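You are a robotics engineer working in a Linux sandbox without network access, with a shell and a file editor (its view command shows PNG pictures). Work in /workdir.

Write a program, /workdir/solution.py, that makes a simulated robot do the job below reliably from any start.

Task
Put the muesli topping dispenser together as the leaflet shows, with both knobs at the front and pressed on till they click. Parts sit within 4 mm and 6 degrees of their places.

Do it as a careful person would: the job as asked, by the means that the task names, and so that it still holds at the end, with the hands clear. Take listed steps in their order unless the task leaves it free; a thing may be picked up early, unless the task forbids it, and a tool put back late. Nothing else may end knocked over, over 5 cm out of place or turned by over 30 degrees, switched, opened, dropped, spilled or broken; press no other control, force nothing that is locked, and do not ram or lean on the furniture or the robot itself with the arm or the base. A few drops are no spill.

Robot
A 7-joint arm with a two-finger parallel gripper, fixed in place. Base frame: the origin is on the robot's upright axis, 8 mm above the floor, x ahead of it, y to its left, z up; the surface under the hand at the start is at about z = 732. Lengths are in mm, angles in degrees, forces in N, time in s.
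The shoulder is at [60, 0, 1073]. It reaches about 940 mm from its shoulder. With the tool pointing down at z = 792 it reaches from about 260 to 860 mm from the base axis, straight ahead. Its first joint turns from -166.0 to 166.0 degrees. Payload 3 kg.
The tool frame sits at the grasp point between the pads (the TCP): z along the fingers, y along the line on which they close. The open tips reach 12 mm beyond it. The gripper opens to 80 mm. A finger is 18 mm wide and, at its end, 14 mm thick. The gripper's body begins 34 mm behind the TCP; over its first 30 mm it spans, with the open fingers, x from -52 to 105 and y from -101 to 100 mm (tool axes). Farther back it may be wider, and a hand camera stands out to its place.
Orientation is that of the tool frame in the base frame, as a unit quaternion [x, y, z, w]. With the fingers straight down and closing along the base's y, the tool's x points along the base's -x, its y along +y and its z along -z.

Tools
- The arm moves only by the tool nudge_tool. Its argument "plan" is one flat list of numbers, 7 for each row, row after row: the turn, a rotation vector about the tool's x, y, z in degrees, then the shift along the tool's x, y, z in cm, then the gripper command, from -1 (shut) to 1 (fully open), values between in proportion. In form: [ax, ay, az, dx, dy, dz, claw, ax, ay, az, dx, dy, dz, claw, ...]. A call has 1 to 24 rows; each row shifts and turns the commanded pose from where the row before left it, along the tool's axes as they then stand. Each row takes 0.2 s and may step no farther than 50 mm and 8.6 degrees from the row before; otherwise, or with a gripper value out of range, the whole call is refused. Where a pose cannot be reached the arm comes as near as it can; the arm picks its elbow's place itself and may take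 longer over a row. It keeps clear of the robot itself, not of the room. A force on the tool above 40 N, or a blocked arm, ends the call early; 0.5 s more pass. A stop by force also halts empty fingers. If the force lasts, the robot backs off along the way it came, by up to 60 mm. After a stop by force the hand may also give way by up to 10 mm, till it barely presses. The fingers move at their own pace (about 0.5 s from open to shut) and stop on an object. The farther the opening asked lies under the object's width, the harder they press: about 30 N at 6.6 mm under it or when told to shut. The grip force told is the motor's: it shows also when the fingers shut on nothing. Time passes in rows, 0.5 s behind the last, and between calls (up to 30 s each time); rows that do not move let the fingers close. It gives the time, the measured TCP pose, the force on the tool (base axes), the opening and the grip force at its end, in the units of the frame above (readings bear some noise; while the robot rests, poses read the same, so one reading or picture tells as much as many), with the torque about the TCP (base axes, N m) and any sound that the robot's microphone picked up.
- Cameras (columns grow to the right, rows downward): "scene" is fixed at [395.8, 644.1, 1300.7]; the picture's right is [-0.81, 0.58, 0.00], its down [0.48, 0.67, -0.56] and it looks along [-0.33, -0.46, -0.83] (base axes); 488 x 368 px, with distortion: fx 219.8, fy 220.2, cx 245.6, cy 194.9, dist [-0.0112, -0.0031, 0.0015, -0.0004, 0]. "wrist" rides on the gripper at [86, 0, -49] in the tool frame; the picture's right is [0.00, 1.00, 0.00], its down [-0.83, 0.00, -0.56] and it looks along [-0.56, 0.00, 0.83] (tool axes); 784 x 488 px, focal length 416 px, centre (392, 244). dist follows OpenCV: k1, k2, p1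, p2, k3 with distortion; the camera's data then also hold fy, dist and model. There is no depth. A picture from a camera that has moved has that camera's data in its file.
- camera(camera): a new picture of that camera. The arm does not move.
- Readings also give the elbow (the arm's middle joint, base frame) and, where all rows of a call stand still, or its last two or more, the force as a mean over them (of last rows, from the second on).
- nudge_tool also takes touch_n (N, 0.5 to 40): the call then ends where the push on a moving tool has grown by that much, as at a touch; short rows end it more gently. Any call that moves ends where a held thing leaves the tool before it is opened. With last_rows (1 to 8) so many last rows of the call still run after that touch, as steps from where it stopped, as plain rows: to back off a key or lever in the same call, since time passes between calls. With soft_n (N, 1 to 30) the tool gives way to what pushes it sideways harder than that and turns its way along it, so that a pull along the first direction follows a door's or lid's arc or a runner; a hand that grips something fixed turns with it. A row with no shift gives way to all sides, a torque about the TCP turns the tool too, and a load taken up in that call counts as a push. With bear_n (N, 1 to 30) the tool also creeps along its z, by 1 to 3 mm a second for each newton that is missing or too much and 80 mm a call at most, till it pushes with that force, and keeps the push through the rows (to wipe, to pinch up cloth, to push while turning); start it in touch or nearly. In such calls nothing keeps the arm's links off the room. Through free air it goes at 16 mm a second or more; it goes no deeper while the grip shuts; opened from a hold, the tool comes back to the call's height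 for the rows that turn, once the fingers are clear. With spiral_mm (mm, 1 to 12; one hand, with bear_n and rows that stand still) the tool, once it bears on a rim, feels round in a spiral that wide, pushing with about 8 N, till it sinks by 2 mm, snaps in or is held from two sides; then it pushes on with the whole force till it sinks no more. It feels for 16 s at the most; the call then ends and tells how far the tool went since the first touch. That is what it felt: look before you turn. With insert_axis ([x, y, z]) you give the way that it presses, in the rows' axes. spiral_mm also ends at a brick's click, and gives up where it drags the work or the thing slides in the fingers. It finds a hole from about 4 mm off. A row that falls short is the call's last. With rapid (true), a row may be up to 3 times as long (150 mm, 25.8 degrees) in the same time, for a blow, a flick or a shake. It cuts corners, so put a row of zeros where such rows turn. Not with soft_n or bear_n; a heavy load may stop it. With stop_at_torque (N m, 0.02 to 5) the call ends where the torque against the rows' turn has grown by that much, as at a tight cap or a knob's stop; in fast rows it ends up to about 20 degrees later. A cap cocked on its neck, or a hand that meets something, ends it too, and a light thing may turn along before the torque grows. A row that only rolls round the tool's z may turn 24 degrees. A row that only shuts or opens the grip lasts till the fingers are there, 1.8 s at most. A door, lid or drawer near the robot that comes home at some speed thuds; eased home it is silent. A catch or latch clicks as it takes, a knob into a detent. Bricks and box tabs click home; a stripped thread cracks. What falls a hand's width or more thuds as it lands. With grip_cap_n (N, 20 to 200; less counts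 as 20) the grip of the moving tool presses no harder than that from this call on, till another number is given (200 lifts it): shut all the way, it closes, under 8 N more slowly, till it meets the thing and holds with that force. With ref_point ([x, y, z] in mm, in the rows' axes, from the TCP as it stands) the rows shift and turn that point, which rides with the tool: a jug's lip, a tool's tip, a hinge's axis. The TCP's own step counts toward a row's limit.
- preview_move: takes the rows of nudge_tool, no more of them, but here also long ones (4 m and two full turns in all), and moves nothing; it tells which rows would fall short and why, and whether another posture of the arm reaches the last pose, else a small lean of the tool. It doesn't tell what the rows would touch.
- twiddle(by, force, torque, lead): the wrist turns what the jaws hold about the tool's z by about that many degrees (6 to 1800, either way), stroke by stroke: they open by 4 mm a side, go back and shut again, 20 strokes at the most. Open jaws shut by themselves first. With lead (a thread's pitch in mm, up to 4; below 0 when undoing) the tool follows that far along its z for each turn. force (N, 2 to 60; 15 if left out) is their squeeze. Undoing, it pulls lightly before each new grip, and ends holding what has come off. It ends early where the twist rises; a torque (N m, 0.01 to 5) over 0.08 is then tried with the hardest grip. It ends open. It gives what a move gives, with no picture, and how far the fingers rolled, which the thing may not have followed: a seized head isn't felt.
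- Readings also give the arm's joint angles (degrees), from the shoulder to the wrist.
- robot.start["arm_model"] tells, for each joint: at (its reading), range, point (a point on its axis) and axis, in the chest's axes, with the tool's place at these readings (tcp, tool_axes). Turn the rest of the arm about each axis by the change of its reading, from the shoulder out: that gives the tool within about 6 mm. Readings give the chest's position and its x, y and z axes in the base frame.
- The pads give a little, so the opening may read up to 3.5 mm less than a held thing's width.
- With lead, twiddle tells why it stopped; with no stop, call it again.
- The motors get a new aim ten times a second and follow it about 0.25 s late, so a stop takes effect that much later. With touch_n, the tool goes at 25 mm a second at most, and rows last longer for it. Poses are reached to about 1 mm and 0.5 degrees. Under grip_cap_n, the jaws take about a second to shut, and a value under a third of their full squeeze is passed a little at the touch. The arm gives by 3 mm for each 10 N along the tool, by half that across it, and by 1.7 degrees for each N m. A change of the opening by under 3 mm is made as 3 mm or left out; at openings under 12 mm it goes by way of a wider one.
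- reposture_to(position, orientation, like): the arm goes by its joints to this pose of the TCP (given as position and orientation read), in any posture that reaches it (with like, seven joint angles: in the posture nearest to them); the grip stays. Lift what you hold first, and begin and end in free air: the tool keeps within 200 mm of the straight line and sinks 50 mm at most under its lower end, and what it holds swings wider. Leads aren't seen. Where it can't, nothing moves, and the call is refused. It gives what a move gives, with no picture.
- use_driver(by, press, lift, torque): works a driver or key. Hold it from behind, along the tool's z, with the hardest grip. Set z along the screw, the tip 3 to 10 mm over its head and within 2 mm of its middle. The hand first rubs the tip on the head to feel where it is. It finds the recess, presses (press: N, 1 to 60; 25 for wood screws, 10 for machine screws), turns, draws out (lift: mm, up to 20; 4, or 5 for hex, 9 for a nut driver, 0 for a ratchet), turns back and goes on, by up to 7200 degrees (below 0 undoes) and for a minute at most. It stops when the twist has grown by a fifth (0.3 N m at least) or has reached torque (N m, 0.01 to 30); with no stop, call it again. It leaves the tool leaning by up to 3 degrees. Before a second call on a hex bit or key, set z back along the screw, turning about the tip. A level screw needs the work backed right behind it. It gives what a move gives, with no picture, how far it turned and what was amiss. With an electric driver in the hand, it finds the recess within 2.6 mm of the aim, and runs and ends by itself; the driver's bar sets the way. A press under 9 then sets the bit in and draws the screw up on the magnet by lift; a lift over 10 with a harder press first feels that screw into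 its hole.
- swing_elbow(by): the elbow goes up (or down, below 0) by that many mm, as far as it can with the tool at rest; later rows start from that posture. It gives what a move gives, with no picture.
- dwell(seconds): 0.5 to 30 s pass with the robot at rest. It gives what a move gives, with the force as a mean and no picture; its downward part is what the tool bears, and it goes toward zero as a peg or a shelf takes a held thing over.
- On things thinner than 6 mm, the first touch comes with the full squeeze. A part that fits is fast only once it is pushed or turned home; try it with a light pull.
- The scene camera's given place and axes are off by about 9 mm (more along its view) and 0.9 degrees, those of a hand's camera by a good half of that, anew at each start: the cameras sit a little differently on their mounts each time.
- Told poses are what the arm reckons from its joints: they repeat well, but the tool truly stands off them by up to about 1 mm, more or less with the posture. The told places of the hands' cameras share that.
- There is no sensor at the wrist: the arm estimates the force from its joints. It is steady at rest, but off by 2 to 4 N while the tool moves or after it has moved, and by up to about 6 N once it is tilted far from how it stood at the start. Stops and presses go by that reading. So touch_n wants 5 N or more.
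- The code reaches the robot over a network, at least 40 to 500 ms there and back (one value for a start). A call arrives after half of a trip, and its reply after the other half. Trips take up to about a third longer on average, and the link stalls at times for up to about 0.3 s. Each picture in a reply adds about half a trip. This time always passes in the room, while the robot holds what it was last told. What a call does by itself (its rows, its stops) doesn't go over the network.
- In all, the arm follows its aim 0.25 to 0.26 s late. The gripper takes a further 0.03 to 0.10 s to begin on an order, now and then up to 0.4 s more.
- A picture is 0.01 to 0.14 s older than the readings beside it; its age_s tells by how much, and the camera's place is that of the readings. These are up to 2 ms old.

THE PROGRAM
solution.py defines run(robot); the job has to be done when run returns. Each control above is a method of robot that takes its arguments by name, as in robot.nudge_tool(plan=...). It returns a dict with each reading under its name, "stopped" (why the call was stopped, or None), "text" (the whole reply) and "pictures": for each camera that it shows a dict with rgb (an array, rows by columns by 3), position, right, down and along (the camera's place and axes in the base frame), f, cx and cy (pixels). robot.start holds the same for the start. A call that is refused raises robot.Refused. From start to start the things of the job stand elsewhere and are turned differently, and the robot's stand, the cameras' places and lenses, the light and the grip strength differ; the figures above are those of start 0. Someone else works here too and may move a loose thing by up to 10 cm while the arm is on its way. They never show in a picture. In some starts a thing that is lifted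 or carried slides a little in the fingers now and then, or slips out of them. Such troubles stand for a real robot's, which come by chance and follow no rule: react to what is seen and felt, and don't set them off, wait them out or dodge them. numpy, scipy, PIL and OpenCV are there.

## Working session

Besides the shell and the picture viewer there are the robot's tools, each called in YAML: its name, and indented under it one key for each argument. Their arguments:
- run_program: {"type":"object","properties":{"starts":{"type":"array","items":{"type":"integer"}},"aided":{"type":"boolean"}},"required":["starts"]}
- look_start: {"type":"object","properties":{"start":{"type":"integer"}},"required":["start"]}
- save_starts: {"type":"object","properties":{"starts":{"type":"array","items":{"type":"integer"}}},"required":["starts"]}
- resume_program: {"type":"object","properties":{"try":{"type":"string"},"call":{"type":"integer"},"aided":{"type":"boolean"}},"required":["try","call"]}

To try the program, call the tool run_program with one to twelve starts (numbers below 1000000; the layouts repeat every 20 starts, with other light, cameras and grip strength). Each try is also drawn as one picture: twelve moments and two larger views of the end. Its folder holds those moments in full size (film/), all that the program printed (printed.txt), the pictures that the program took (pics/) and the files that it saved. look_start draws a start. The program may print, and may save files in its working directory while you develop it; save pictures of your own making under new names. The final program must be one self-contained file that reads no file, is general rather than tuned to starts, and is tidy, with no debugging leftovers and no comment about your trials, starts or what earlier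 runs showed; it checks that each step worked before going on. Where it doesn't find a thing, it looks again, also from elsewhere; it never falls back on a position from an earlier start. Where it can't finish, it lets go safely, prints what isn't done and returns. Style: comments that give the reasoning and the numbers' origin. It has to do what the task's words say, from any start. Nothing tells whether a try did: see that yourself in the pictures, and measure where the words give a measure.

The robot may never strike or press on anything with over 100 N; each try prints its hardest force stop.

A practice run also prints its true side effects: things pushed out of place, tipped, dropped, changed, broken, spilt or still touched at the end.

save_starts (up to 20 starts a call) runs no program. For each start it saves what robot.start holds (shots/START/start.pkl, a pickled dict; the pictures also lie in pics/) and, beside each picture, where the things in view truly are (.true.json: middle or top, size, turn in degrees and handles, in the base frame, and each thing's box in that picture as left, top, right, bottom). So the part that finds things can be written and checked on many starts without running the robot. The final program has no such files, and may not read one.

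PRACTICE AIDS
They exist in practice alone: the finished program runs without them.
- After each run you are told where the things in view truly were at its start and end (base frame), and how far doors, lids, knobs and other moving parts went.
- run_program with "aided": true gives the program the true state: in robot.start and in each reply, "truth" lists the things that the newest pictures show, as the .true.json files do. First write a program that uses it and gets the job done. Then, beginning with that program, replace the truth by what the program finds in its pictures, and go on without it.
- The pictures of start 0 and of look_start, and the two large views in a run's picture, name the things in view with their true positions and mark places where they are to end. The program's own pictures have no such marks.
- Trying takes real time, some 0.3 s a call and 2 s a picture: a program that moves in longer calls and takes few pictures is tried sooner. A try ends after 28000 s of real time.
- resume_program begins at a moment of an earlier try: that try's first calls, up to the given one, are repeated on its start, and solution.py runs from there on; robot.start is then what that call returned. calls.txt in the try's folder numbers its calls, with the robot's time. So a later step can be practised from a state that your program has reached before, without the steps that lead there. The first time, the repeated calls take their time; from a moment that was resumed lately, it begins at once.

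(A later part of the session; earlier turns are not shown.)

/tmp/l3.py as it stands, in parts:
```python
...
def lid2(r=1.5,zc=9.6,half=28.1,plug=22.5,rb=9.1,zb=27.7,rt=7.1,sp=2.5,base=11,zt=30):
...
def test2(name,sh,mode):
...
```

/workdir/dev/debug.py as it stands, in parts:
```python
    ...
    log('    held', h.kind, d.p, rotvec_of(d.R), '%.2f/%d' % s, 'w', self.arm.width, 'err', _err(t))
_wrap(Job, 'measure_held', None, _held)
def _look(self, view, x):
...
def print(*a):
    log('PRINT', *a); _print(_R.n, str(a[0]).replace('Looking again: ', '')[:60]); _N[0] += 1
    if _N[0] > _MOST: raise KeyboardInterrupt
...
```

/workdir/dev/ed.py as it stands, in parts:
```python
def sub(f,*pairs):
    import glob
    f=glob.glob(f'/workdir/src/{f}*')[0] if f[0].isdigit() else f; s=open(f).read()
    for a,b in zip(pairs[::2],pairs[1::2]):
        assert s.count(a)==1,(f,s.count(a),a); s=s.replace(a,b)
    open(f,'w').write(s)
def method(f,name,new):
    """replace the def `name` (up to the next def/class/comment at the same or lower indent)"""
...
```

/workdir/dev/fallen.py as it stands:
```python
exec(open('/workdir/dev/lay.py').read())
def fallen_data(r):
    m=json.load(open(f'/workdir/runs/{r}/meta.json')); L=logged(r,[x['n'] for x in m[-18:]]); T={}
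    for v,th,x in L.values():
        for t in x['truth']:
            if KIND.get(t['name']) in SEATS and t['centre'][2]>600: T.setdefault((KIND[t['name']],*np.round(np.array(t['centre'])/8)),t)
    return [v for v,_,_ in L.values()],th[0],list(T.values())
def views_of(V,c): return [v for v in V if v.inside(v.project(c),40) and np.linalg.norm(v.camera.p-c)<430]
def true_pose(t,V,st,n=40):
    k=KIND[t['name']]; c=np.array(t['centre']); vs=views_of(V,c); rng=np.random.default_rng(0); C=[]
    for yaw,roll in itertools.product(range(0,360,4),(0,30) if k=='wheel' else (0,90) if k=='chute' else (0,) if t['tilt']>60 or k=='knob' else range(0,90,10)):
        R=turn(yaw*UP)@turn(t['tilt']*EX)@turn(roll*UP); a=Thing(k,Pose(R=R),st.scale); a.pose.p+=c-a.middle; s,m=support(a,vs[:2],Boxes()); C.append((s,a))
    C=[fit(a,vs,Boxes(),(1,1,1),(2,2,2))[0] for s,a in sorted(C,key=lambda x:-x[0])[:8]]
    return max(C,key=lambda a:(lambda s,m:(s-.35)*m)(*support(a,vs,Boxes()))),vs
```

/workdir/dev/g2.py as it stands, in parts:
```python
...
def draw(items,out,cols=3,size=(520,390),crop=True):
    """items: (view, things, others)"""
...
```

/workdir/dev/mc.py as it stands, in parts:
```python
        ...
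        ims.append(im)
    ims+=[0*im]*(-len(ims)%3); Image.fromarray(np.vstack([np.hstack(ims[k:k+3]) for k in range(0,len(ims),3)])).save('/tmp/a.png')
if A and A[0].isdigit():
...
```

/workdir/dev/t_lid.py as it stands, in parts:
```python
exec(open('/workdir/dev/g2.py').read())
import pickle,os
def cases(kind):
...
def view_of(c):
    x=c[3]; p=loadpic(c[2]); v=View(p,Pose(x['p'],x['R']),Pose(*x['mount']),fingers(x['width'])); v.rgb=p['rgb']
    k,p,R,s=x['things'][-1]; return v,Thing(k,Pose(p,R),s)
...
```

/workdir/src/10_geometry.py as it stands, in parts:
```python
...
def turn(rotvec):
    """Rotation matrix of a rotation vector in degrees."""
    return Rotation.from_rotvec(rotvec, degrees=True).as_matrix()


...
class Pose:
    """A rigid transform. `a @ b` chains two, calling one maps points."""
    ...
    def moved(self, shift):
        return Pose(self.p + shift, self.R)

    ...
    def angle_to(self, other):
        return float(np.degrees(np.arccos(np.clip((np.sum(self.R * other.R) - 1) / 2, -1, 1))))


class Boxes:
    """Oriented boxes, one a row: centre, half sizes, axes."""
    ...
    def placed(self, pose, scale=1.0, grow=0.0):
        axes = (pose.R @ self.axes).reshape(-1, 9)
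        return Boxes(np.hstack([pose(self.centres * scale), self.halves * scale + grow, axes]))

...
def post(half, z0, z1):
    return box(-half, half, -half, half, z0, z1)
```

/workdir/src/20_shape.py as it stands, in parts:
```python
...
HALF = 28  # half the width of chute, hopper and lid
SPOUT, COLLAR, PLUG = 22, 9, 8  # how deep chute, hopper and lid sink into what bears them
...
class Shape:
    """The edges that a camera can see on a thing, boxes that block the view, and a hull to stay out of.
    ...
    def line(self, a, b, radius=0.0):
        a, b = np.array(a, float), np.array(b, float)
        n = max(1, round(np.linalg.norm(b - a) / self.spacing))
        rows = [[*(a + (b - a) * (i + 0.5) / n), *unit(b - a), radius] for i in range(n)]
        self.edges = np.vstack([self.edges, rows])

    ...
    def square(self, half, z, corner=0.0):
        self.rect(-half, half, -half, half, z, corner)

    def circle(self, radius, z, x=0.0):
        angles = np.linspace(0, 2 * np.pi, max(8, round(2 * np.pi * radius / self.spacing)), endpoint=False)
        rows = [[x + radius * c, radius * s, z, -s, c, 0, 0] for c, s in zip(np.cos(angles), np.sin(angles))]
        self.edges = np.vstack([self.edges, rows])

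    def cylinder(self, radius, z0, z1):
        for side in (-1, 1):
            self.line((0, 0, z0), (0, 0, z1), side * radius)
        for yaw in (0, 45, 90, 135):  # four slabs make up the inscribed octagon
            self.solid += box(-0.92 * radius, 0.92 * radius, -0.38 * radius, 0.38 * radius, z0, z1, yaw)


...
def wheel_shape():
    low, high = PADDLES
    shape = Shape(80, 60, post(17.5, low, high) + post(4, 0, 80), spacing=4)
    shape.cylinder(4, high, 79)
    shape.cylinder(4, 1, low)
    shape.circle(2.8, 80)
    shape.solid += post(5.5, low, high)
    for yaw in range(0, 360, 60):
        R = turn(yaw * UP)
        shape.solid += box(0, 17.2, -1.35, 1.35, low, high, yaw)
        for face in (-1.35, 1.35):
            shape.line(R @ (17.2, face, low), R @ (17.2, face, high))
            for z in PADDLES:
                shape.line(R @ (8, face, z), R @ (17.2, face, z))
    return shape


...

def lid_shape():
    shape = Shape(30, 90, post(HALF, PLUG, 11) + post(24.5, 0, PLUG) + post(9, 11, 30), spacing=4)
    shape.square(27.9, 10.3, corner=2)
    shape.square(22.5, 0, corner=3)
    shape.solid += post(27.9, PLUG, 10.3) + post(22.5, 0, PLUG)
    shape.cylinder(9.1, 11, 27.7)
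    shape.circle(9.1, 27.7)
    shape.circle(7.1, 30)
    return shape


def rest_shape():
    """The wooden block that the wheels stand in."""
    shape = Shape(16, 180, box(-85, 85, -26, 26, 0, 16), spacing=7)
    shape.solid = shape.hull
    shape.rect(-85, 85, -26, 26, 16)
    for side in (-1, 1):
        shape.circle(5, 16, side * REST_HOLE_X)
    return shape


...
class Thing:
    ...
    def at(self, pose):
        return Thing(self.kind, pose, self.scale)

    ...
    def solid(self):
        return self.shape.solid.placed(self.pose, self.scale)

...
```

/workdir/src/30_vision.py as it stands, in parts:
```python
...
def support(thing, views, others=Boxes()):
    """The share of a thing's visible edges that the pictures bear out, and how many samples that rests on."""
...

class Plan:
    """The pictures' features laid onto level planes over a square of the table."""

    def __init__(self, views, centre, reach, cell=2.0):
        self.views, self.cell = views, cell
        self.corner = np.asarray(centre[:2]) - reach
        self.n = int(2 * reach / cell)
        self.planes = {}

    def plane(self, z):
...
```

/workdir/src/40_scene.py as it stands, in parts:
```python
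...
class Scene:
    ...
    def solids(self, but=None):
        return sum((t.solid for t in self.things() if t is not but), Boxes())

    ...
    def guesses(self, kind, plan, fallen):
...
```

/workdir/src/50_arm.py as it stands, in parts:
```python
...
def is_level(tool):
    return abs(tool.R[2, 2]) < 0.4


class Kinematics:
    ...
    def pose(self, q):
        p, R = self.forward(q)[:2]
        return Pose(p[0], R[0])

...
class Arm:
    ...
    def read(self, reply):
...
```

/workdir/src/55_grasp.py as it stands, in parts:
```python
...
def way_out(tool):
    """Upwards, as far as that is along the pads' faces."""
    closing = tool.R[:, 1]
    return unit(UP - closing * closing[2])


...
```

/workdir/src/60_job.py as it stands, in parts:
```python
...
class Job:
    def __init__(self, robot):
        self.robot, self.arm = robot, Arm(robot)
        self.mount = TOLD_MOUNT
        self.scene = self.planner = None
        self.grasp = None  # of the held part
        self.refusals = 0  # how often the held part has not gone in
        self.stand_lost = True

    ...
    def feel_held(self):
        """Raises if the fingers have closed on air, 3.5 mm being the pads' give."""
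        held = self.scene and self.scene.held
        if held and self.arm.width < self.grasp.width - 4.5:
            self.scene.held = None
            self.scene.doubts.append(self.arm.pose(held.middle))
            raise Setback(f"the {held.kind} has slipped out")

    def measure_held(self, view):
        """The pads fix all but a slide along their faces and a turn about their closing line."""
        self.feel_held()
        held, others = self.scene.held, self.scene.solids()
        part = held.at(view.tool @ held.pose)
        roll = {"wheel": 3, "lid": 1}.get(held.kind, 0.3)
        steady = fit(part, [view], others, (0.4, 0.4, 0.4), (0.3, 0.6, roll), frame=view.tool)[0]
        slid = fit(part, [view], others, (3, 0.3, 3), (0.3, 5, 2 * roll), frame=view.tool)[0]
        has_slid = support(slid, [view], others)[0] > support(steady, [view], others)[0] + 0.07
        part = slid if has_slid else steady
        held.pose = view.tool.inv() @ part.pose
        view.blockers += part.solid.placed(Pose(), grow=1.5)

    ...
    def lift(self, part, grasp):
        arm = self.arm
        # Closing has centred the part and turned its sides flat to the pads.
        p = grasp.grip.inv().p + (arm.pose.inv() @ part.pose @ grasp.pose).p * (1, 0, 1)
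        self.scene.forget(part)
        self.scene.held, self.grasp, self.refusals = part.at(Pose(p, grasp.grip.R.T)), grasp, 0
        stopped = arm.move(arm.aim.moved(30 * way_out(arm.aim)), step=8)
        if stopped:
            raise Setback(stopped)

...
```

```bash
cd /workdir && sed -i 's/^if 1:/if 0:/' /tmp/l3.py && cat > /tmp/l4.py <<'E'
exec(open('/tmp/l3.py').read())
P=dict(r=1.5,zc=9.6,half=28.1,plug=22.7,rb=9.05,zb=27.9,rt=7.2,base=11.6,zt=30)
def sc(P):
    SHAPES['lid']=lid2(sp=3,**P); S=[]
    for c,(v,t) in zip(C,V):
        t=Thing('lid',t.pose,t.scale); t.pose=t.pose.moved(np.array(c[4]['centre'])-t.middle)
        s=fit(t,[v],Boxes(),(.6,.6,.6),(.5,1,1),frame=v.tool)[0]; S.append(support(s,[v])[0]-0.01*np.linalg.norm(s.middle-t.middle)**2)
    return np.mean(S)
best=sc(P)
for d in (.4,.25,.15):
    for k in P:
        for sg in (1,-1):
            Q=dict(P); Q[k]+=sg*d; s=sc(Q)
            if s>best+.001: best,P=s,Q; break
    print(round(best,3),{k:round(x,2) for k,x in P.items()},flush=True)
for sp in (2.5,4):
  for m in (0,1): test2('cal%s'%sp,lid2(sp=sp,**P),m)
E
time OMP_NUM_THREADS=1 python3 /tmp/l4.py
```

```text
0.831 {'r': 1.5, 'zc': 9.6, 'half': 28.1, 'plug': 23.1, 'rb': 9.05, 'zb': 27.9, 'rt': 7.2, 'base': 12.0, 'zt': 30}
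0.838 {'r': 1.5, 'zc': 9.6, 'half': 28.1, 'plug': 23.1, 'rb': 9.05, 'zb': 28.15, 'rt': 6.95, 'base': 12.0, 'zt': 30}
0.843 {'r': 1.5, 'zc': 9.75, 'half': 28.1, 'plug': 22.95, 'rb': 9.05, 'zb': 28.15, 'rt': 6.95, 'base': 12.0, 'zt': 30}
cal2.5 0 mean [ 0.19 -0.22 -0.06] sd [0.54 0.4  0.53] >2.5: 1/156 max 4.5 supp 0.831 min 0.66
cal2.5 1 mean [ 0.3  -0.22 -0.16] sd [0.45 0.43 0.44] >2.5: 0/156 max 1.9 supp 0.846 min 0.75
cal4 0 mean [ 0.16 -0.22 -0.07] sd [0.74 0.4  0.56] >2.5: 2/156 max 6.0 supp 0.843 min 0.64
cal4 1 mean [ 0.27 -0.23 -0.15] sd [0.53 0.43 0.5 ] >2.5: 1/156 max 4.4 supp 0.860 min 0.72
real	0m41.294s
user	0m40.916s
sys	0m0.368s
```

```bash
cd /workdir && cat dev/ed.py && python3 - <<'E'
import sys; sys.path.insert(0,'/workdir/dev')
from ed import *
s=open('/workdir/src/20_shape.py').read()
a=s.index('def lid_shape'); b=s.index('def rest_shape')
s=s[:a]+'''def lid_shape():
    shape = Shape(30, 90, post(HALF, PLUG, 12) + post(24.5, 0, PLUG) + post(9, 12, 30), spacing=3)
    for yaw, side in itertools.product(range(0, 360, 90), (-1, 1)):  # outlines of the rounded brim
        R = turn(yaw * UP)
        shape.line(R @ (26.5, -26, 9.8), R @ (26.5, 26, 9.8), side * 1.6)
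    shape.square(23, 0, corner=3)
    shape.solid += post(26.5, 7.5, 12.3) + post(23, 0, PLUG)
    shape.cylinder(9, 12, 28)
    for radius, z in ((9, 12), (9, 28.1), (7, 30)):  # the button
        shape.circle(radius, z)
    return shape


'''+s[b:]
open('/workdir/src/20_shape.py','w').write(s)
E
cat > dev/t_held.py <<'E'
import sys; K=sys.argv[1:]; sys.argv=['x','y']
exec(open('/workdir/dev/t_lid.py').read())
def held_fit(p,v,mode):
    o=Boxes(); roll={"wheel": 3, "lid": 1}.get(p.kind, 0.3)
    if mode==0:
        steady = fit(p, [v], o, (0.4, 0.4, 0.4), (0.3, 0.6, roll), frame=v.tool)[0]
        slid = fit(p, [v], o, (3, 0.3, 3), (0.3, 5, 2 * roll), frame=v.tool)[0]
        return slid if support(slid,[v])[0]>support(steady,[v])[0]+.07 else steady
    F=[fit(p,[v],o,(w,0.4,w),(0.3,1.6*w,roll),frame=v.tool)[0] for w in (0.4,1,2,3)]
    if mode==1: return max(F,key=lambda f:support(f,[v])[0]-0.015*np.linalg.norm(f.middle-p.middle))
    if mode==2: return max(F,key=lambda f:support(f,[v])[0]-0.025*np.linalg.norm(f.middle-p.middle)-0.01*f.pose.angle_to(p.pose))
    if mode==3: return F[int(np.argmax([support(f,[v])[0]-h for f,h in zip(F,(0,.03,.06,.07))]))]
for kind in K:
    C=cases(kind)[-70:]; V=[view_of(c) for c in C]
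    for mode in (0,1,2,3):
        rng=np.random.default_rng(0); out=[]
        for w in (0.6,3):
            E=[]
            for c,(v,t) in zip(C,V):
                if kind=='lid' and c[3]['width']>30: continue
                t=t.at(t.pose.moved(np.array(c[4]['centre'])-t.middle))
                s=held_fit(t.at(t.pose.moved(v.tool.R@(rng.normal(0,1,3)*(w/2 if w>1 else w,0.1,w)))),v,mode); E.append((s.middle-t.middle)@v.tool.R)
            E=np.array(E); d=np.linalg.norm(E,axis=1); out.append('m%s sd%s >2: %d/%d max %.1f'%(E.mean(0).round(1),E.std(0).round(1),(d>2).sum(),len(d),d.max()))
        print(kind,mode,' | '.join(out),flush=True)
E
export OMP_NUM_THREADS=1; python3 dev/t_held.py lid knob wheel & python3 dev/t_held.py chute hopper; wait
```

```text
def sub(f,*pairs):
    import glob
    f=glob.glob(f'/workdir/src/{f}*')[0] if f[0].isdigit() else f; s=open(f).read()
    for a,b in zip(pairs[::2],pairs[1::2]):
        assert s.count(a)==1,(f,s.count(a),a); s=s.replace(a,b)
    open(f,'w').write(s)
def method(f,name,new):
    """replace the def `name` (up to the next def/class/comment at the same or lower indent)"""
    import glob,re
    f=glob.glob(f'/workdir/src/{f}*')[0]; L=open(f).read().split('\n')
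    I=[i for i,l in enumerate(L) if re.match(rf'\s*def {name}\(',l)]; assert len(I)==1,(name,I); i=I[0]; ind=len(L[i])-len(L[i].lstrip()); j=i+1
    while j<len(L) and (not L[j].strip() or len(L[j])-len(L[j].lstrip())>ind): j+=1
    while not L[j-1].strip(): j-=1
    new=new.strip('\n').split('\n') if new.strip() else []
    open(f,'w').write('\n'.join(L[:i]+new+L[j+(0 if new else 1):]))
lid 0 m[ 0.1 -0.2  0. ] sd[0.4 0.4 0.5] >2: 0/52 max 1.6 | m[ 0.  -0.2 -0.1] sd[0.8 0.3 0.6] >2: 1/52 max 3.1
chute 0 m[ 0.1 -0.2  0.3] sd[0.4 0.5 0.4] >2: 0/70 max 1.6 | m[ 0.1 -0.2  0.1] sd[0.7 0.5 0.8] >2: 4/70 max 5.2
lid 1 m[ 0.2 -0.2 -0.1] sd[0.4 0.4 0.5] >2: 0/52 max 1.6 | m[ 0.2 -0.2 -0.1] sd[0.6 0.4 0.5] >2: 1/52 max 3.2
lid 2 m[ 0.2 -0.2 -0.1] sd[0.4 0.4 0.4] >2: 0/52 max 1.6 | m[ 0.2 -0.2 -0.2] sd[0.5 0.4 0.9] >2: 1/52 max 5.9
chute 1 m[ 0.1 -0.2  0.3] sd[0.4 0.5 0.4] >2: 0/70 max 1.6 | m[ 0.2 -0.2  0.2] sd[0.4 0.5 0.4] >2: 0/70 max 1.6
lid 3 m[ 0.2 -0.2 -0. ] sd[0.4 0.4 0.5] >2: 0/52 max 1.6 | m[ 0.1 -0.2 -0.1] sd[0.7 0.4 0.5] >2: 1/52 max 3.2
chute 2 m[ 0.1 -0.2  0.3] sd[0.4 0.5 0.4] >2: 0/70 max 1.6 | m[ 0.1 -0.2  0.1] sd[0.4 0.5 1. ] >2: 1/70 max 7.5
knob 0 m[-0.1 -0.2 -0.1] sd[0.5 0.3 0.4] >2: 0/70 max 1.7 | m[ 0.2 -0.2 -0.4] sd[1.  0.3 0.9] >2: 9/70 max 4.8
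knob 1 m[ 0.1 -0.2 -0.2] sd[0.5 0.3 0.5] >2: 0/70 max 1.7 | m[ 0.4 -0.2 -0.5] sd[1.  0.3 0.9] >2: 9/70 max 6.2
chute 3 m[ 0.1 -0.2  0.3] sd[0.4 0.5 0.4] >2: 0/70 max 1.6 | m[ 0.1 -0.2  0.2] sd[0.4 0.5 0.4] >2: 0/70 max 1.6
knob 2 m[ 0.  -0.2 -0.1] sd[0.5 0.3 0.4] >2: 0/70 max 1.5 | m[ 0.4 -0.2 -0.5] sd[1.  0.3 0.9] >2: 9/70 max 6.2
knob 3 m[-0.  -0.2 -0.1] sd[0.5 0.3 0.4] >2: 0/70 max 1.5 | m[ 0.4 -0.2 -0.5] sd[1.1 0.3 1. ] >2: 10/70 max 6.2
wheel 0 m[-0.  -0.1 -0. ] sd[0.5 0.4 0.4] >2: 0/70 max 1.3 | m[ 0.1 -0.1 -0.8] sd[0.9 0.4 2. ] >2: 19/70 max 9.1
wheel 1 m[-0.  -0.1 -0.2] sd[0.5 0.4 0.4] >2: 0/70 max 1.8 | m[ 0.2 -0.1 -0.9] sd[0.9 0.5 1.9] >2: 13/70 max 9.0
wheel 2 m[-0.  -0.1 -0.1] sd[0.5 0.4 0.4] >2: 0/70 max 1.8 | m[ 0.2 -0.1 -0.9] sd[0.9 0.5 1.9] >2: 14/70 max 9.0
wheel 3 m[-0.  -0.1 -0.1] sd[0.5 0.4 0.4] >2: 0/70 max 1.5 | m[ 0.1 -0.1 -0.9] sd[0.9 0.5 2. ] >2: 14/70 max 9.1bash:  5888 Killed                     python3 dev/t_held.py chute hopper
```

```bash
cd /workdir && cat > /tmp/w1.py <<'E'
import sys; K=sys.argv[1:]; sys.argv=['x']
exec(open('/workdir/dev/t_held.py').read().replace('K=sys.argv[1:];','KK=K;K=[];'))
for kind in KK:
    C=cases(kind)[-70::3]; T=[]
    for c in C:
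        v,t=view_of(c); t=t.at(t.pose.moved(np.array(c[4]['centre'])-t.middle)); t=held_fit(t,v,0); row=[]
        for dz in (0,-1.5,-3,-4.5,-6,-9):
            p=t.at(t.pose.moved(v.tool.R@(0,0,dz))); s=held_fit(p,v,1); e=((s.middle-t.middle)@v.tool.R)[2]; row.append('%.2f/%d>%4.1f'%(*support(s,[v]),e))
            if dz==-4.5 and abs(e)>2: T+=[(v,[t],Boxes()),(v,[s],Boxes())]
        if any(abs(float(r.split('>')[1]))>2 for r in row): print(c[0],c[1],' '.join(row))
    draw(T[:6],'/tmp/a.png',3,(520,320))
E
OMP_NUM_THREADS=1 python3 /tmp/w1.py wheel; grep -h " held " runs/0[12]*/log.txt | awk '{gsub(/[\[\]]/," "); if ($4*$4+$6*$6>6) print $3,$4,$6,$8}' | awk '{k=$1" "int($3/2); if(!(k in s)){s[k]=1; print}}' | sort | head -40
```

```text
020_start34 162 0.76/98> 0.0 0.76/98>-1.1 0.76/91>-2.4 0.72/91>-2.8 0.66/88>-5.9 0.65/82>-9.0
021_start1 153 0.80/108>-0.0 0.80/108>-0.8 0.80/108> 0.1 0.78/109>-1.9 0.69/93>-5.4 0.65/88>-9.0
021_start10 152 0.78/95> 0.1 0.79/95>-0.2 0.78/95> 0.0 0.69/93>-3.2 0.76/95>-1.1 0.66/81>-9.4
021_start3 115 0.85/98>-0.3 0.86/98>-0.9 0.84/98>-1.9 0.84/98>-0.7 0.79/94>-2.7 0.71/84>-8.8
021_start3 155 0.81/98> 0.0 0.81/98>-0.2 0.81/98>-0.2 0.81/98>-0.3 0.77/94>-1.7 0.67/82>-9.6
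021_start33 259 0.79/94> 0.0 0.79/95>-0.1 0.78/94> 0.2 0.78/94> 0.1 0.72/93>-1.5 0.64/82>-9.0
021_start5 118 0.82/97>-0.3 0.82/97>-0.3 0.83/97>-0.4 0.76/93>-2.0 0.71/90>-4.7 0.69/81>-9.1
021_start5 158 0.80/95>-0.2 0.81/95>-0.3 0.80/95>-0.3 0.76/94>-2.2 0.75/91>-3.1 0.70/81>-9.0
021_start8 159 0.81/99>-0.3 0.81/99>-0.3 0.81/99>-0.3 0.76/93>-2.0 0.72/78>-5.4 0.71/81>-9.0
023_start33 196 0.75/92>-0.2 0.74/92>-0.2 0.74/92>-0.2 0.63/87>-4.4 0.63/84>-5.9 0.61/79>-8.9
023_start8 158 0.77/99> 0.0 0.81/99>-0.3 0.80/99>-0.3 0.81/99>-0.4 0.70/89>-5.7 0.68/82>-9.0
027_start0 147 0.79/99> 0.1 0.79/99>-0.2 0.78/100>-1.8 0.75/95>-2.8 0.70/90>-4.2 0.66/82>-8.6
027_start1 118 0.80/97>-0.5 0.83/86>-0.5 0.79/99>-0.4 0.83/86>-0.4 0.71/78>-5.2 0.66/72>-9.0
027_start1 164 0.73/94>-0.2 0.77/89>-0.9 0.77/89>-0.6 0.73/104>-1.8 0.73/78>-5.3 0.64/75>-8.9
027_start3 154 0.81/95> 0.0 0.82/93>-0.5 0.82/93>-0.2 0.82/93>-0.2 0.75/93>-3.1 0.70/79>-8.7
027_start33 233 0.79/99>-0.1 0.79/99>-0.3 0.79/99>-0.3 0.78/99>-0.4 0.65/91>-6.7 0.66/90>-9.7
027_start33 301 0.77/110>-0.1 0.77/110>-0.8 0.77/110>-0.6 0.77/110>-0.6 0.65/100>-6.5 0.63/96>-8.9
027_start33 350 0.75/114>-0.2 0.76/110>-0.3 0.74/100>-1.8 0.74/100>-1.8 0.64/102>-5.8 0.63/96>-8.6
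029_start10 119 0.77/95> 0.0 0.77/95>-1.2 0.76/95>-0.1 0.71/94>-2.6 0.74/95>-1.9 0.66/84>-8.9
029_start33 121 0.81/94> 0.1 0.82/94>-0.1 0.81/94>-0.0 0.81/94> 0.0 0.74/93>-2.4 0.66/83>-7.6
029_start4 157 0.80/98>-0.1 0.80/98>-0.8 0.80/98>-0.2 0.80/98>-0.2 0.73/93>-3.8 0.69/85>-9.0
029_start8 114 0.75/101>-0.1 0.77/99>-1.3 0.76/100>-0.9 0.79/100>-1.4 0.73/99>-2.7 0.65/87>-8.9
029_start8 157 0.79/100>-0.8 0.79/100>-0.7 0.78/96>-2.9 0.77/96>-3.0 0.71/87>-6.4 0.70/87>-8.1
chute -0.4 3.3 3.9
chute -4.5 -1.8 -15.8
chute 0.1 -3.2 -5.5
knob 1.3 2.6 0.
lid -0.9 4. 3.6
lid -1.5 2.5 1.3
lid 3.1 0. 1.6
wheel 2.4 -0.9 14.5
```

View /tmp/a.png

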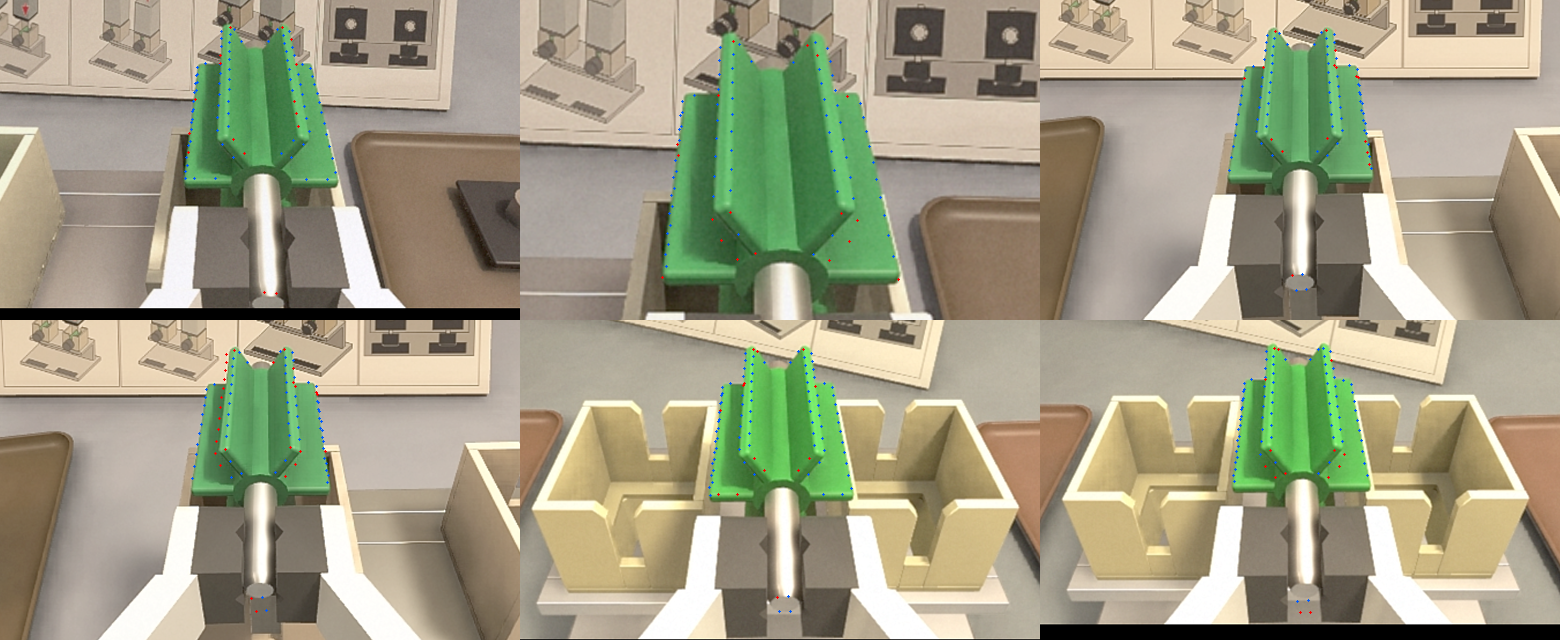

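```bash
cd /workdir && cat > /tmp/w2.py <<'E'
import sys; KK=sys.argv[1:]; sys.argv=['x']
exec(open('/workdir/dev/t_held.py').read())
def wheel2(hub=7.5,hi=54,lo=10,end=80,re=2.8,face=1.35,tip=17.2,sp=1.5,r2=4,z2=79):
    shape=Shape(80,60,Boxes(),spacing=8); shape.cylinder(4,54,79); shape.solid+=post(5.5,10,54)
    for yaw in range(0,360,60):
        R=turn(yaw*UP); shape.solid += box(0, tip, -face, face, lo, hi, yaw)
        for f in (-face,face):
            shape.spacing=8; shape.line(R @ (tip, f, lo), R @ (tip, f, hi)); shape.spacing=sp
            for z in (lo,hi): shape.line(R @ (8, f, z), R @ (16.5, f, z))
    shape.spacing=sp/1.5; shape.circle(re,end); shape.circle(hub,hi); shape.circle(4,hi); shape.circle(r2,z2)
    return shape
def multi(p,v,starts,w,pen,pitch=3):
    o=Boxes(); roll={"wheel": 3, "lid": 1}.get(p.kind, 0.3)
    F=[fit(p,[v],o,(.4,.4,.4),(0.3,.6,roll),frame=v.tool)[0]]
    F+=[fit(p.at(p.pose.moved(v.tool.R[:,2]*d)),[v],o,(w,0.4,w),(0.3,pitch,roll),frame=v.tool)[0] for d in starts]
    return max(F,key=lambda f:support(f,[v])[0]-pen*min(4,np.linalg.norm(f.middle-p.middle)))
def load(kind,n=40):
    C=[c for c in cases(kind) if kind!='lid' or c[3]['width']<30][-2*n::2]; V=[]
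    for c in C:
        v,t=view_of(c); V.append((v,t.at(t.pose.moved(np.array(c[4]['centre'])-t.middle))))
    return V
def ev(name,V,f,show=False):
    rng=np.random.default_rng(0); out=[]; T=[]
    for slid in (0,1,1):
        E=[]
        for v,t in V:
            t=t.at(t.pose); d=Pose((rng.normal(0,.5+.7*slid),0,rng.normal(0,.5)-slid*rng.uniform(1.5,7)),turn(rng.normal(0,.3+3*slid)*EY))
            s=f(t.at(v.tool@d@v.tool.inv()@t.pose),v); E.append((s.middle-t.middle)@v.tool.R)
            if np.linalg.norm(E[-1])>2: T+=[(v,[s],Boxes())]
        E=np.array(E); d=np.linalg.norm(E,axis=1); out.append('m%s sd%s >2: %d/%d max %.1f'%(E.mean(0).round(1)[::2],E.std(0).round(1)[::2],(d>2).sum(),len(d),d.max()))
    print(name,' | '.join(out),flush=True)
    if show and T: draw(T[:6],'/tmp/a.png',3,(520,320))
def calib(kind,V,mk,P):
    def sc(P):
        SHAPES[kind]=mk(**P); S=[]
        for v,t in V:
            t=t.at(t.pose); s=fit(t,[v],Boxes(),(.5,.5,.5),(.5,1,1),frame=v.tool)[0]; S.append(support(s,[v])[0]-0.01*np.linalg.norm(s.middle-t.middle)**2)
        return np.mean(S)
    best=sc(P)
    for d in (.5,.25,.15):
        for k in P:
            for sg in (1,-1):
                Q=dict(P); Q[k]+=sg*d; s=sc(Q)
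                if s>best+.001: best,P=s,Q; break
    print(round(best,3),{k:round(x,2) for k,x in P.items()},flush=True); SHAPES[kind]=mk(**P)
if KK==['wheel']:
    V=load('wheel'); ev('old0',V,lambda p,v:held_fit(p,v,0)); ev('old multi',V,lambda p,v:multi(p,v,(0,3,6),1.5,.012))
    calib('wheel',V,wheel2,dict(hub=7.5,hi=54,lo=10,end=80,re=2.8,face=1.35,tip=17.2,r2=4,z2=79))
    ev('new0',V,lambda p,v:held_fit(p,v,0)); ev('new multi',V,lambda p,v:multi(p,v,(0,3,6),1.5,.012)); ev('new multi5',V,lambda p,v:multi(p,v,(-1,1,3,5,7),1.2,.015))
if KK==['rest']:
    for k in ('lid','chute','hopper','knob'):
        V=load(k,30); ev(k+' 0',V,lambda p,v:held_fit(p,v,0)); ev(k+' multi',V,lambda p,v:multi(p,v,(0,3,6),1.5,.012)); ev(k+' multi5',V,lambda p,v:multi(p,v,(-1,1,3,5,7),1.2,.015),True)
E
export OMP_NUM_THREADS=1; python3 /tmp/w2.py wheel > /tmp/o1 & python3 /tmp/w2.py rest; wait; cat /tmp/o1
```

```text
lid 0 m[ 0.2 -0. ] sd[0.4 0.4] >2: 0/26 max 1.4 | m[ 0.  -0.4] sd[0.8 1.2] >2: 2/26 max 5.8 | m[ 0.1 -0.6] sd[0.8 1.2] >2: 4/26 max 4.2
lid multi m[ 0.3 -0.1] sd[0.4 0.4] >2: 0/26 max 1.5 | m[ 0.3 -0.1] sd[0.5 0.5] >2: 0/26 max 1.8 | m[ 0.2 -0.1] sd[0.4 0.5] >2: 0/26 max 1.6
lid multi5 m[ 0.2 -0.1] sd[0.4 0.4] >2: 0/26 max 1.4 | m[ 0.2 -0.1] sd[0.4 0.5] >2: 0/26 max 1.5 | m[ 0.2 -0.1] sd[0.4 0.4] >2: 0/26 max 1.6
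chute 0 m[0.1 0.3] sd[0.4 0.3] >2: 0/30 max 1.6 | m[ 0.1 -1.2] sd[1.1 1.6] >2: 11/30 max 5.4 | m[ 0.  -0.7] sd[0.8 1.6] >2: 8/30 max 5.7
chute multi m[0.1 0.3] sd[0.4 0.4] >2: 0/30 max 1.6 | m[0.  0.2] sd[0.4 0.5] >2: 1/30 max 2.2 | m[-0.  0.] sd[0.6 0.8] >2: 3/30 max 3.0
chute multi5 m[0.1 0.3] sd[0.4 0.3] >2: 0/30 max 1.6 | m[0.1 0.3] sd[0.4 0.4] >2: 0/30 max 1.6 | m[0.1 0.2] sd[0.5 0.6] >2: 1/30 max 2.7
hopper 0 m[ 0.3 -0. ] sd[0.5 0.3] >2: 0/30 max 1.7 | m[ 0.  -1.2] sd[0.9 2.3] >2: 8/30 max 8.1 | m[ 0.1 -1. ] sd[1.1 2.5] >2: 7/30 max 7.9
hopper multi m[ 0.3 -0.1] sd[0.5 0.3] >2: 0/30 max 1.7 | m[ 0.1 -0.2] sd[0.7 1.3] >2: 4/30 max 5.9 | m[ 0.2 -0. ] sd[0.4 0.7] >2: 2/30 max 2.5
hopper multi5 m[ 0.3 -0.1] sd[0.5 0.3] >2: 0/30 max 1.7 | m[0.1 0.1] sd[0.9 1. ] >2: 1/30 max 6.1 | m[0.2 0. ] sd[0.5 0.6] >2: 1/30 max 2.6
knob 0 m[-0.  -0.1] sd[0.3 0.4] >2: 0/30 max 1.5 | m[ 0.8 -1. ] sd[0.9 1. ] >2: 9/30 max 4.4 | m[ 0.8 -0.9] sd[0.8 0.9] >2: 8/30 max 4.1
knob multi m[-0.1 -0. ] sd[0.5 0.4] >2: 0/30 max 1.5 | m[ 0.3 -0.4] sd[0.8 0.9] >2: 3/30 max 4.0 | m[ 0.4 -0.5] sd[0.8 0.7] >2: 5/30 max 2.5
knob multi5 m[ 0.  -0.1] sd[0.4 0.4] >2: 0/30 max 1.5 | m[ 0.1 -0.3] sd[0.8 0.9] >2: 3/30 max 3.8 | m[ 0.4 -0.5] sd[0.9 0.8] >2: 7/30 max 3.2
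old0 m[-0.  -0.1] sd[0.4 0.3] >2: 0/40 max 1.3 | m[-0.1 -2.8] sd[1.4 2.4] >2: 23/40 max 8.4 | m[ 0.3 -2. ] sd[1.  1.8] >2: 21/40 max 6.8
old multi m[-0.1 -0.1] sd[0.5 0.4] >2: 0/40 max 1.6 | m[-0.  -0.4] sd[0.8 0.8] >2: 3/40 max 3.2 | m[ 0.1 -0.5] sd[0.7 0.9] >2: 4/40 max 3.6
0.764 {'hub': 7.0, 'hi': 54.5, 'lo': 9.75, 'end': 80, 're': 2.8, 'face': 1.0, 'tip': 17.45, 'r2': 4.5, 'z2': 79}
new0 m[ 0.1 -0.1] sd[0.3 0.3] >2: 0/40 max 1.4 | m[ 0.4 -0.8] sd[1.3 2. ] >2: 3/40 max 12.8 | m[ 0.4 -0.4] sd[0.6 0.8] >2: 1/40 max 4.8
new multi m[ 0.1 -0.1] sd[0.4 0.4] >2: 0/40 max 1.5 | m[ 0.2 -0.2] sd[0.4 0.6] >2: 1/40 max 2.2 | m[ 0.2 -0.2] sd[0.5 0.5] >2: 0/40 max 1.8
new multi5 m[ 0.1 -0.1] sd[0.4 0.4] >2: 0/40 max 1.5 | m[ 0.2 -0.2] sd[0.4 0.6] >2: 1/40 max 2.2 | m[ 0.2 -0.2] sd[0.4 0.5] >2: 0/40 max 1.7
```

View /tmp/a.png

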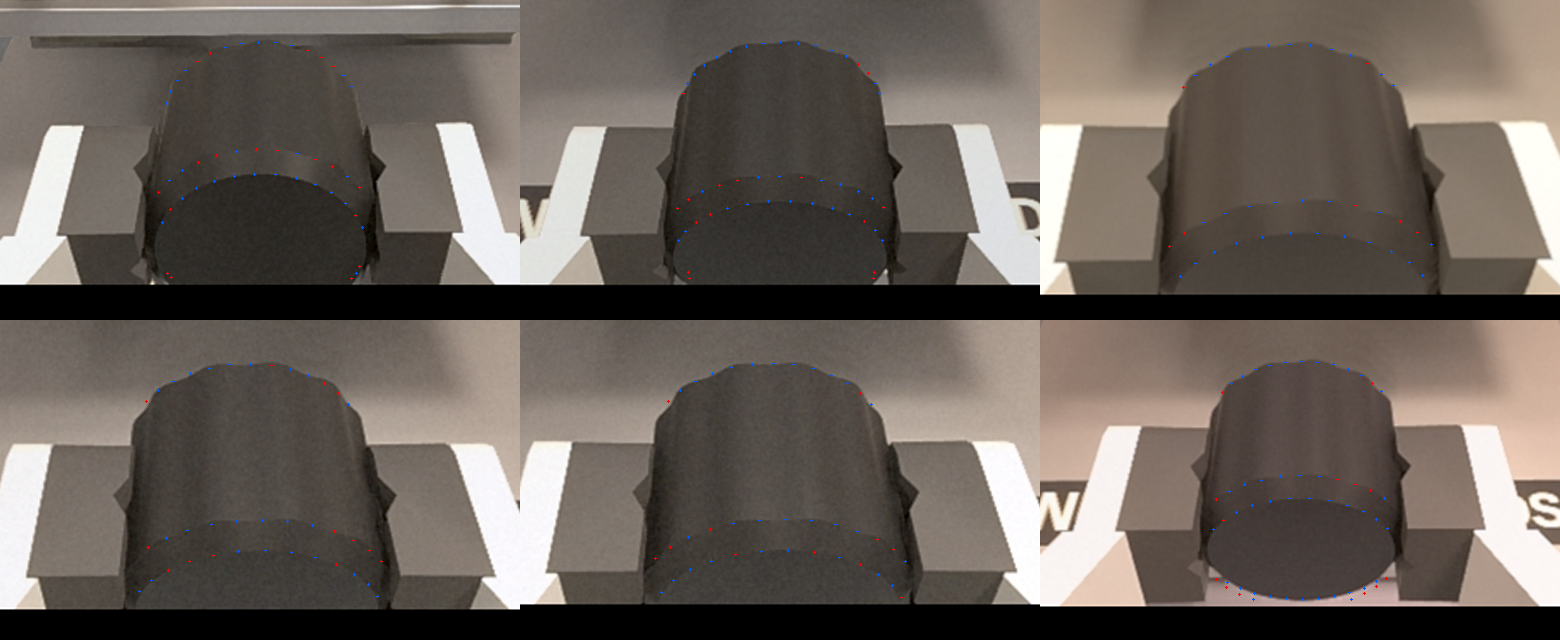

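```bash
cd /workdir && python3 - <<'E'
import sys; sys.path.insert(0,'/workdir/dev')
from ed import *
sub('20','''    shape.circle(2.8, 80)
''','''    shape.circle(2.8, 80)
    shape.circle(7, high + 0.4)  # the hub
''')
sub('30','''class Plan:
''','''def fit_in_hand(held, view, others, downs):
    """Measures a held part. Its pose and `downs`, the ways it may have slid, are in the tool frame.

    The pads fix all but a slide along their faces and a turn about their closing line. Parallel
    edges make false matches, so the fit starts from many guesses, and a move has to pay for itself.
    """
    roll = {"wheel": 3, "lid": 1}.get(held.kind, 0.3)

    def attempt(shift, pitch, mm, degrees):
        guess = held.at(view.tool @ Pose(shift, turn(pitch * EY)) @ held.pose)
        part = fit(guess, [view], others, (mm, 0.4, mm), (0.3, degrees, roll), frame=view.tool)[0]
        moved = np.linalg.norm(part.middle - view.tool(held.middle))
        return support(part, [view], others)[0] - 0.015 * min(moved, 3), part

    tries = [attempt(0 * UP, 0, 0.4, 0.6), attempt(0 * UP, 0, 1.2, 3)]
    tries += [attempt(depth * down, 0, 0.8, 3) for down in downs for depth in (1.5, 3, 4.5, 6, 7.5)]
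    if max(score for score, _ in tries) < 0.62:
        tries += [attempt((x, 0, z), pitch, 2, 5)
                  for x, z, pitch in itertools.product((-5, 0, 5), (0, 5), (-24, -12, 0, 12, 24))]
    return max(tries, key=lambda pair: pair[0])[1]


class Plan:
''')
method('60','measure_held','''
    def measure_held(self, view):
        self.feel_held()
        downs = [self.sag] + [-UP @ view.tool.R] * is_level(view.tool)
        part = fit_in_hand(self.scene.held, view, self.scene.solids(), downs)
        self.scene.held.pose = view.tool.inv() @ part.pose
        view.blockers += part.solid.placed(Pose(), grow=1.5)
''')
sub('60','''        self.grasp = None  # of the held part
''','''        self.grasp = None  # of the held part
        self.sag = UP  # the way its weight pulled as it was lifted, in the tool frame
''','''grasp, 0
''','''grasp, 0
        self.sag = -way_out(arm.pose) @ arm.pose.R
''')
sub('50','return abs(tool.R[2, 2]) < 0.4','return bool(abs(tool.R[2, 2]) < 0.4)')
E
cp /tmp/w2.py dev/t_slide.py; cat >> dev/t_slide.py <<'E'
if KK[0]=='new':
    for k in KK[1:]:
        V=load(k,30); t0=time.time(); ev(k,V,lambda p,v:fit_in_hand(p.at(v.tool.inv()@p.pose),v,Boxes(),[UP]+[-UP@v.tool.R]*bool(abs(v.tool.R[2,2])<.4))); print('%.2f s'%((time.time()-t0)/3/len(V)))
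E
export OMP_NUM_THREADS=1; python3 dev/t_slide.py new wheel knob > /tmp/o1 & python3 dev/t_slide.py new lid chute hopper; wait; cat /tmp/o1
```

```text
lid m[ 0.3 -0.1] sd[0.4 0.4] >2: 0/26 max 1.5 | m[ 0.2 -0.1] sd[0.4 0.5] >2: 0/26 max 1.5 | m[ 0.1 -0.1] sd[0.7 0.5] >2: 1/26 max 2.7
0.07 s
chute m[0.1 0.3] sd[0.4 0.3] >2: 0/30 max 1.6 | m[0.  0.3] sd[0.4 0.5] >2: 1/30 max 2.1 | m[0.  0.2] sd[0.5 0.6] >2: 1/30 max 2.7
0.09 s
hopper m[ 0.3 -0.1] sd[0.5 0.3] >2: 0/30 max 1.7 | m[0.1 0. ] sd[0.7 0.5] >2: 1/30 max 2.2 | m[ 0.2 -0.1] sd[0.6 0.6] >2: 1/30 max 2.1
0.08 s
wheel m[-0.1 -0.1] sd[0.5 0.4] >2: 0/30 max 1.4 | m[ 0.  -0.5] sd[0.6 1. ] >2: 3/30 max 4.3 | m[ 0.  -0.4] sd[0.7 0.7] >2: 2/30 max 2.6
0.12 s
knob m[-0.1 -0. ] sd[0.5 0.6] >2: 0/30 max 1.7 | m[ 0.5 -0.6] sd[1.2 1.2] >2: 4/30 max 6.7 | m[ 0.4 -0.5] sd[1.3 1.3] >2: 7/30 max 5.4
0.18 s
```

```bash
cd /workdir && python3 - <<'E'
import sys; sys.path.insert(0,'/workdir/dev')
from ed import *
sub('30','''        moved = np.linalg.norm(part.middle - view.tool(held.middle))
        return support(part, [view], others)[0] - 0.015 * min(moved, 3), part
''','''        move = view.tool.inv()(part.middle) - held.middle
        astray = min(np.linalg.norm(move - max(0, move @ down) * down) for down in downs)
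        return support(part, [view], others)[0] - np.minimum((np.linalg.norm(move), astray), 3) @ (0.008, 0.025), part
''','''edges make false matches, so the fit starts from many guesses, and a move has to pay for itself.''','''edges make false matches, so the fit starts from many guesses. A move has to pay for itself
    by a better match, the more so if it isn't downwards.''','< 0.62:\n        tries','< 0.6:\n        tries')
E
export OMP_NUM_THREADS=1; python3 dev/t_slide.py new wheel knob > /tmp/o1 & python3 dev/t_slide.py new lid chute hopper; wait; cat /tmp/o1; cat dev/t_fall.py dev/t_park.py | cut -c1-220
```

```text
lid m[ 0.2 -0.1] sd[0.4 0.4] >2: 0/26 max 1.5 | m[ 0.2 -0.1] sd[0.4 0.5] >2: 0/26 max 1.5 | m[ 0.1 -0.1] sd[0.7 0.4] >2: 1/26 max 2.7
0.07 s
chute m[0.1 0.3] sd[0.4 0.3] >2: 0/30 max 1.6 | m[0.  0.3] sd[0.4 0.5] >2: 1/30 max 2.1 | m[0.1 0.3] sd[0.4 0.4] >2: 0/30 max 1.6
0.09 s
hopper m[ 0.3 -0.1] sd[0.5 0.3] >2: 0/30 max 1.7 | m[0.1 0. ] sd[0.7 0.5] >2: 1/30 max 2.2 | m[ 0.1 -0. ] sd[0.6 0.7] >2: 2/30 max 2.6
0.08 s
wheel m[-0.2  0. ] sd[0.6 0.4] >2: 0/30 max 1.5 | m[ 0.  -0.4] sd[0.7 0.9] >2: 4/30 max 3.1 | m[-0.  -0.3] sd[0.7 0.8] >2: 2/30 max 2.6
0.12 s
knob m[-0.2  0.1] sd[0.6 0.5] >2: 1/30 max 2.2 | m[-0.  -0.1] sd[0.8 1. ] >2: 3/30 max 3.7 | m[ 0.3 -0.4] sd[1.4 1.2] >2: 6/30 max 5.4
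0.15 s
exec(open('/workdir/dev/fallen.py').read())
TP=pickle.load(open('dev/fallen.pkl','rb'))
def test(tag,st,known,kind,vs,c,true):
    sc=Scene(st); sc.loose=list(known); t0=time.time(); P=Plan(vs,c,280); G=sc.guesses(kind,P,True); o=sc.solids()
    G=[g for g in G if g.solid.clearance(o)>-2]; G.sort(key=lambda g:-evidence(g,vs,o))
    def d(g): return np.linalg.norm(g.middle-true.middle),angle_between(g.pose.R[:,2],true.pose.R[:,2])
    f=lambda g:'%4.0f %.2f/%d d%.0f a%.0f%s'%(evidence(g,vs,o),*support(g,vs,o),*d(g),'' if sc.credible(g,vs) else ' x') if g else '-'
    body=Pose(true.shape.hull.centres[0]*true.scale); fl=true.at(true.pose@body@Pose(R=turn(180*EX))@body.inv()); fl=fit(fl,vs,o,[2]*3,[2]*3)[0]
    print(tag,kind,'t%.0f'%angle_between(true.pose.R[:,2],UP),'%.0fs'%(time.time()-t0),'true %.0f flip %.0f'%(evidence(true,vs,o),evidence(fl,vs,o)),'| best',f(G[0]),'| far',f(next((g for g in G if d(g)[0]>50),None)))
for r in sys.argv[1:]:
    V,st,T=fallen_data(r)
    th=[Thing(k,Pose(p,R),st.scale) for k,p,R in TP[r]]+[Thing(KIND[t['name']],Pose((*t['centre'][:2],t['foot_top_z'][0])).rolled(t['yaw']),st.scale) for t in T if t['tilt']<10]
    for t in th:
        if t.pose.R[2,2]>.99 and t.kind not in('knob','lid'): continue
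        i=int(np.clip(round(st.pose.inv()(t.middle)[0]/290),-1,1))+1; c=st.pose(((-290,-30,30),(0,-130,30),(290,-30,30))[i])
        vs=V[6*i:6*i+3]; t=t if t.pose.R[2,2]<.99 else th.__setitem__(th.index(t),u:=fit(t,vs,Boxes(),(1,1,1))[0]) or u
        test(r[4:],st,[u for u in th if u is not t],t.kind,vs,c,t)
exec(open('/workdir/dev/lay.py').read())
import os
def scene_of(r):
    f=f'/tmp/sc_{r}.pkl'
    if not os.path.exists(f):
        m=json.load(open(f'runs/{r}/meta.json')); i=[k for k,x in enumerate(m) if 'things' in x][0]; L=list(logged(r,[x['n'] for x in m[i:i+6]]).values())
        st=L[0][1][0]; sc=Scene(st)
        for k,side in enumerate((1,-1)):
            g=st.pose((300*side,0,0)); V=[v for v,_,_ in L[3*k:3*k+3]]; sc.search(V,g+30*UP,False); sc.note_bare_places(V,g); sc.trays.append(np.mean([g,*[t.middle for t in sc.loose if np.linalg.norm(t.middle-g)<200]],0)
        pickle.dump(([(t.kind,t.pose.p,t.pose.R,t.scale) for t in sc.things()],sc.bare,sc.trays),open(f,'wb'))
    th,bare,trays=pickle.load(open(f,'rb')); th=[Thing(k,Pose(p,R),s) for k,p,R,s in th]
    sc=Scene(th[0]); sc.loose=th[1:]; sc.bare=bare; sc.trays=trays
    return sc,Kinematics(pickle.load(open(f'shots/{int(r[9:])%20}/start.pkl','rb')))
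if __name__=='__main__' and sys.argv[0].endswith('t_park.py'):
  for r in sys.argv[1:]:
    sc,kin=scene_of(r); st=sc.stand; P=Planner(kin,sc); t0=time.time(); I=st.pose.inv()
    print(r,[(t.kind,I(t.middle)[:2].round().tolist(),round(wrap(heading((I@t.pose).R[:,0]),t.shape.period))) for t in sc.loose],'trays',I(sc.trays)[:,:2].round().tolist(),'shoulder',I(kin.shoulder).round())
    print('%d bare %d'%(len(sc.loose),len(sc.bare)),end='')
    for step in STEPS:
        for it in range(5):
            parts=sorted((t for t in sc.loose if t.kind==step[0]),key=lambda t:t.pose.p[2]+.02*np.linalg.norm(t.middle-kin.shoulder)); seat=sc.seat(step)
            for part in parts:
                g=P.grasp(part,seat)
                if g: break
            if not g:
                part,g=next((p,P.grasp(p)) for p in P.blockers(parts,seat) if P.grasp(p)); sc.forget(part); was=I(part.middle)[:2]
                T=P.parking(part.at(g.pose.inv()),g.opening); part=part.at(T@g.pose.inv()); part.pose.p[2]+=4; sc.loose.append(part); print(' park(%s %.0f %.0f -> %.0f %.0f)'%(part.kind,*was,*I(part.middle)[:2]),end='');
            print(' %s%.1f'%(step[0][0],g.cost),end=''); sc.forget(part); sc.seated[step]=part.at(seat); break
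        else: break
    print(' %.0fs'%(time.time()-t0),'gate',kin.margin(P.gate()[1]).round())
```

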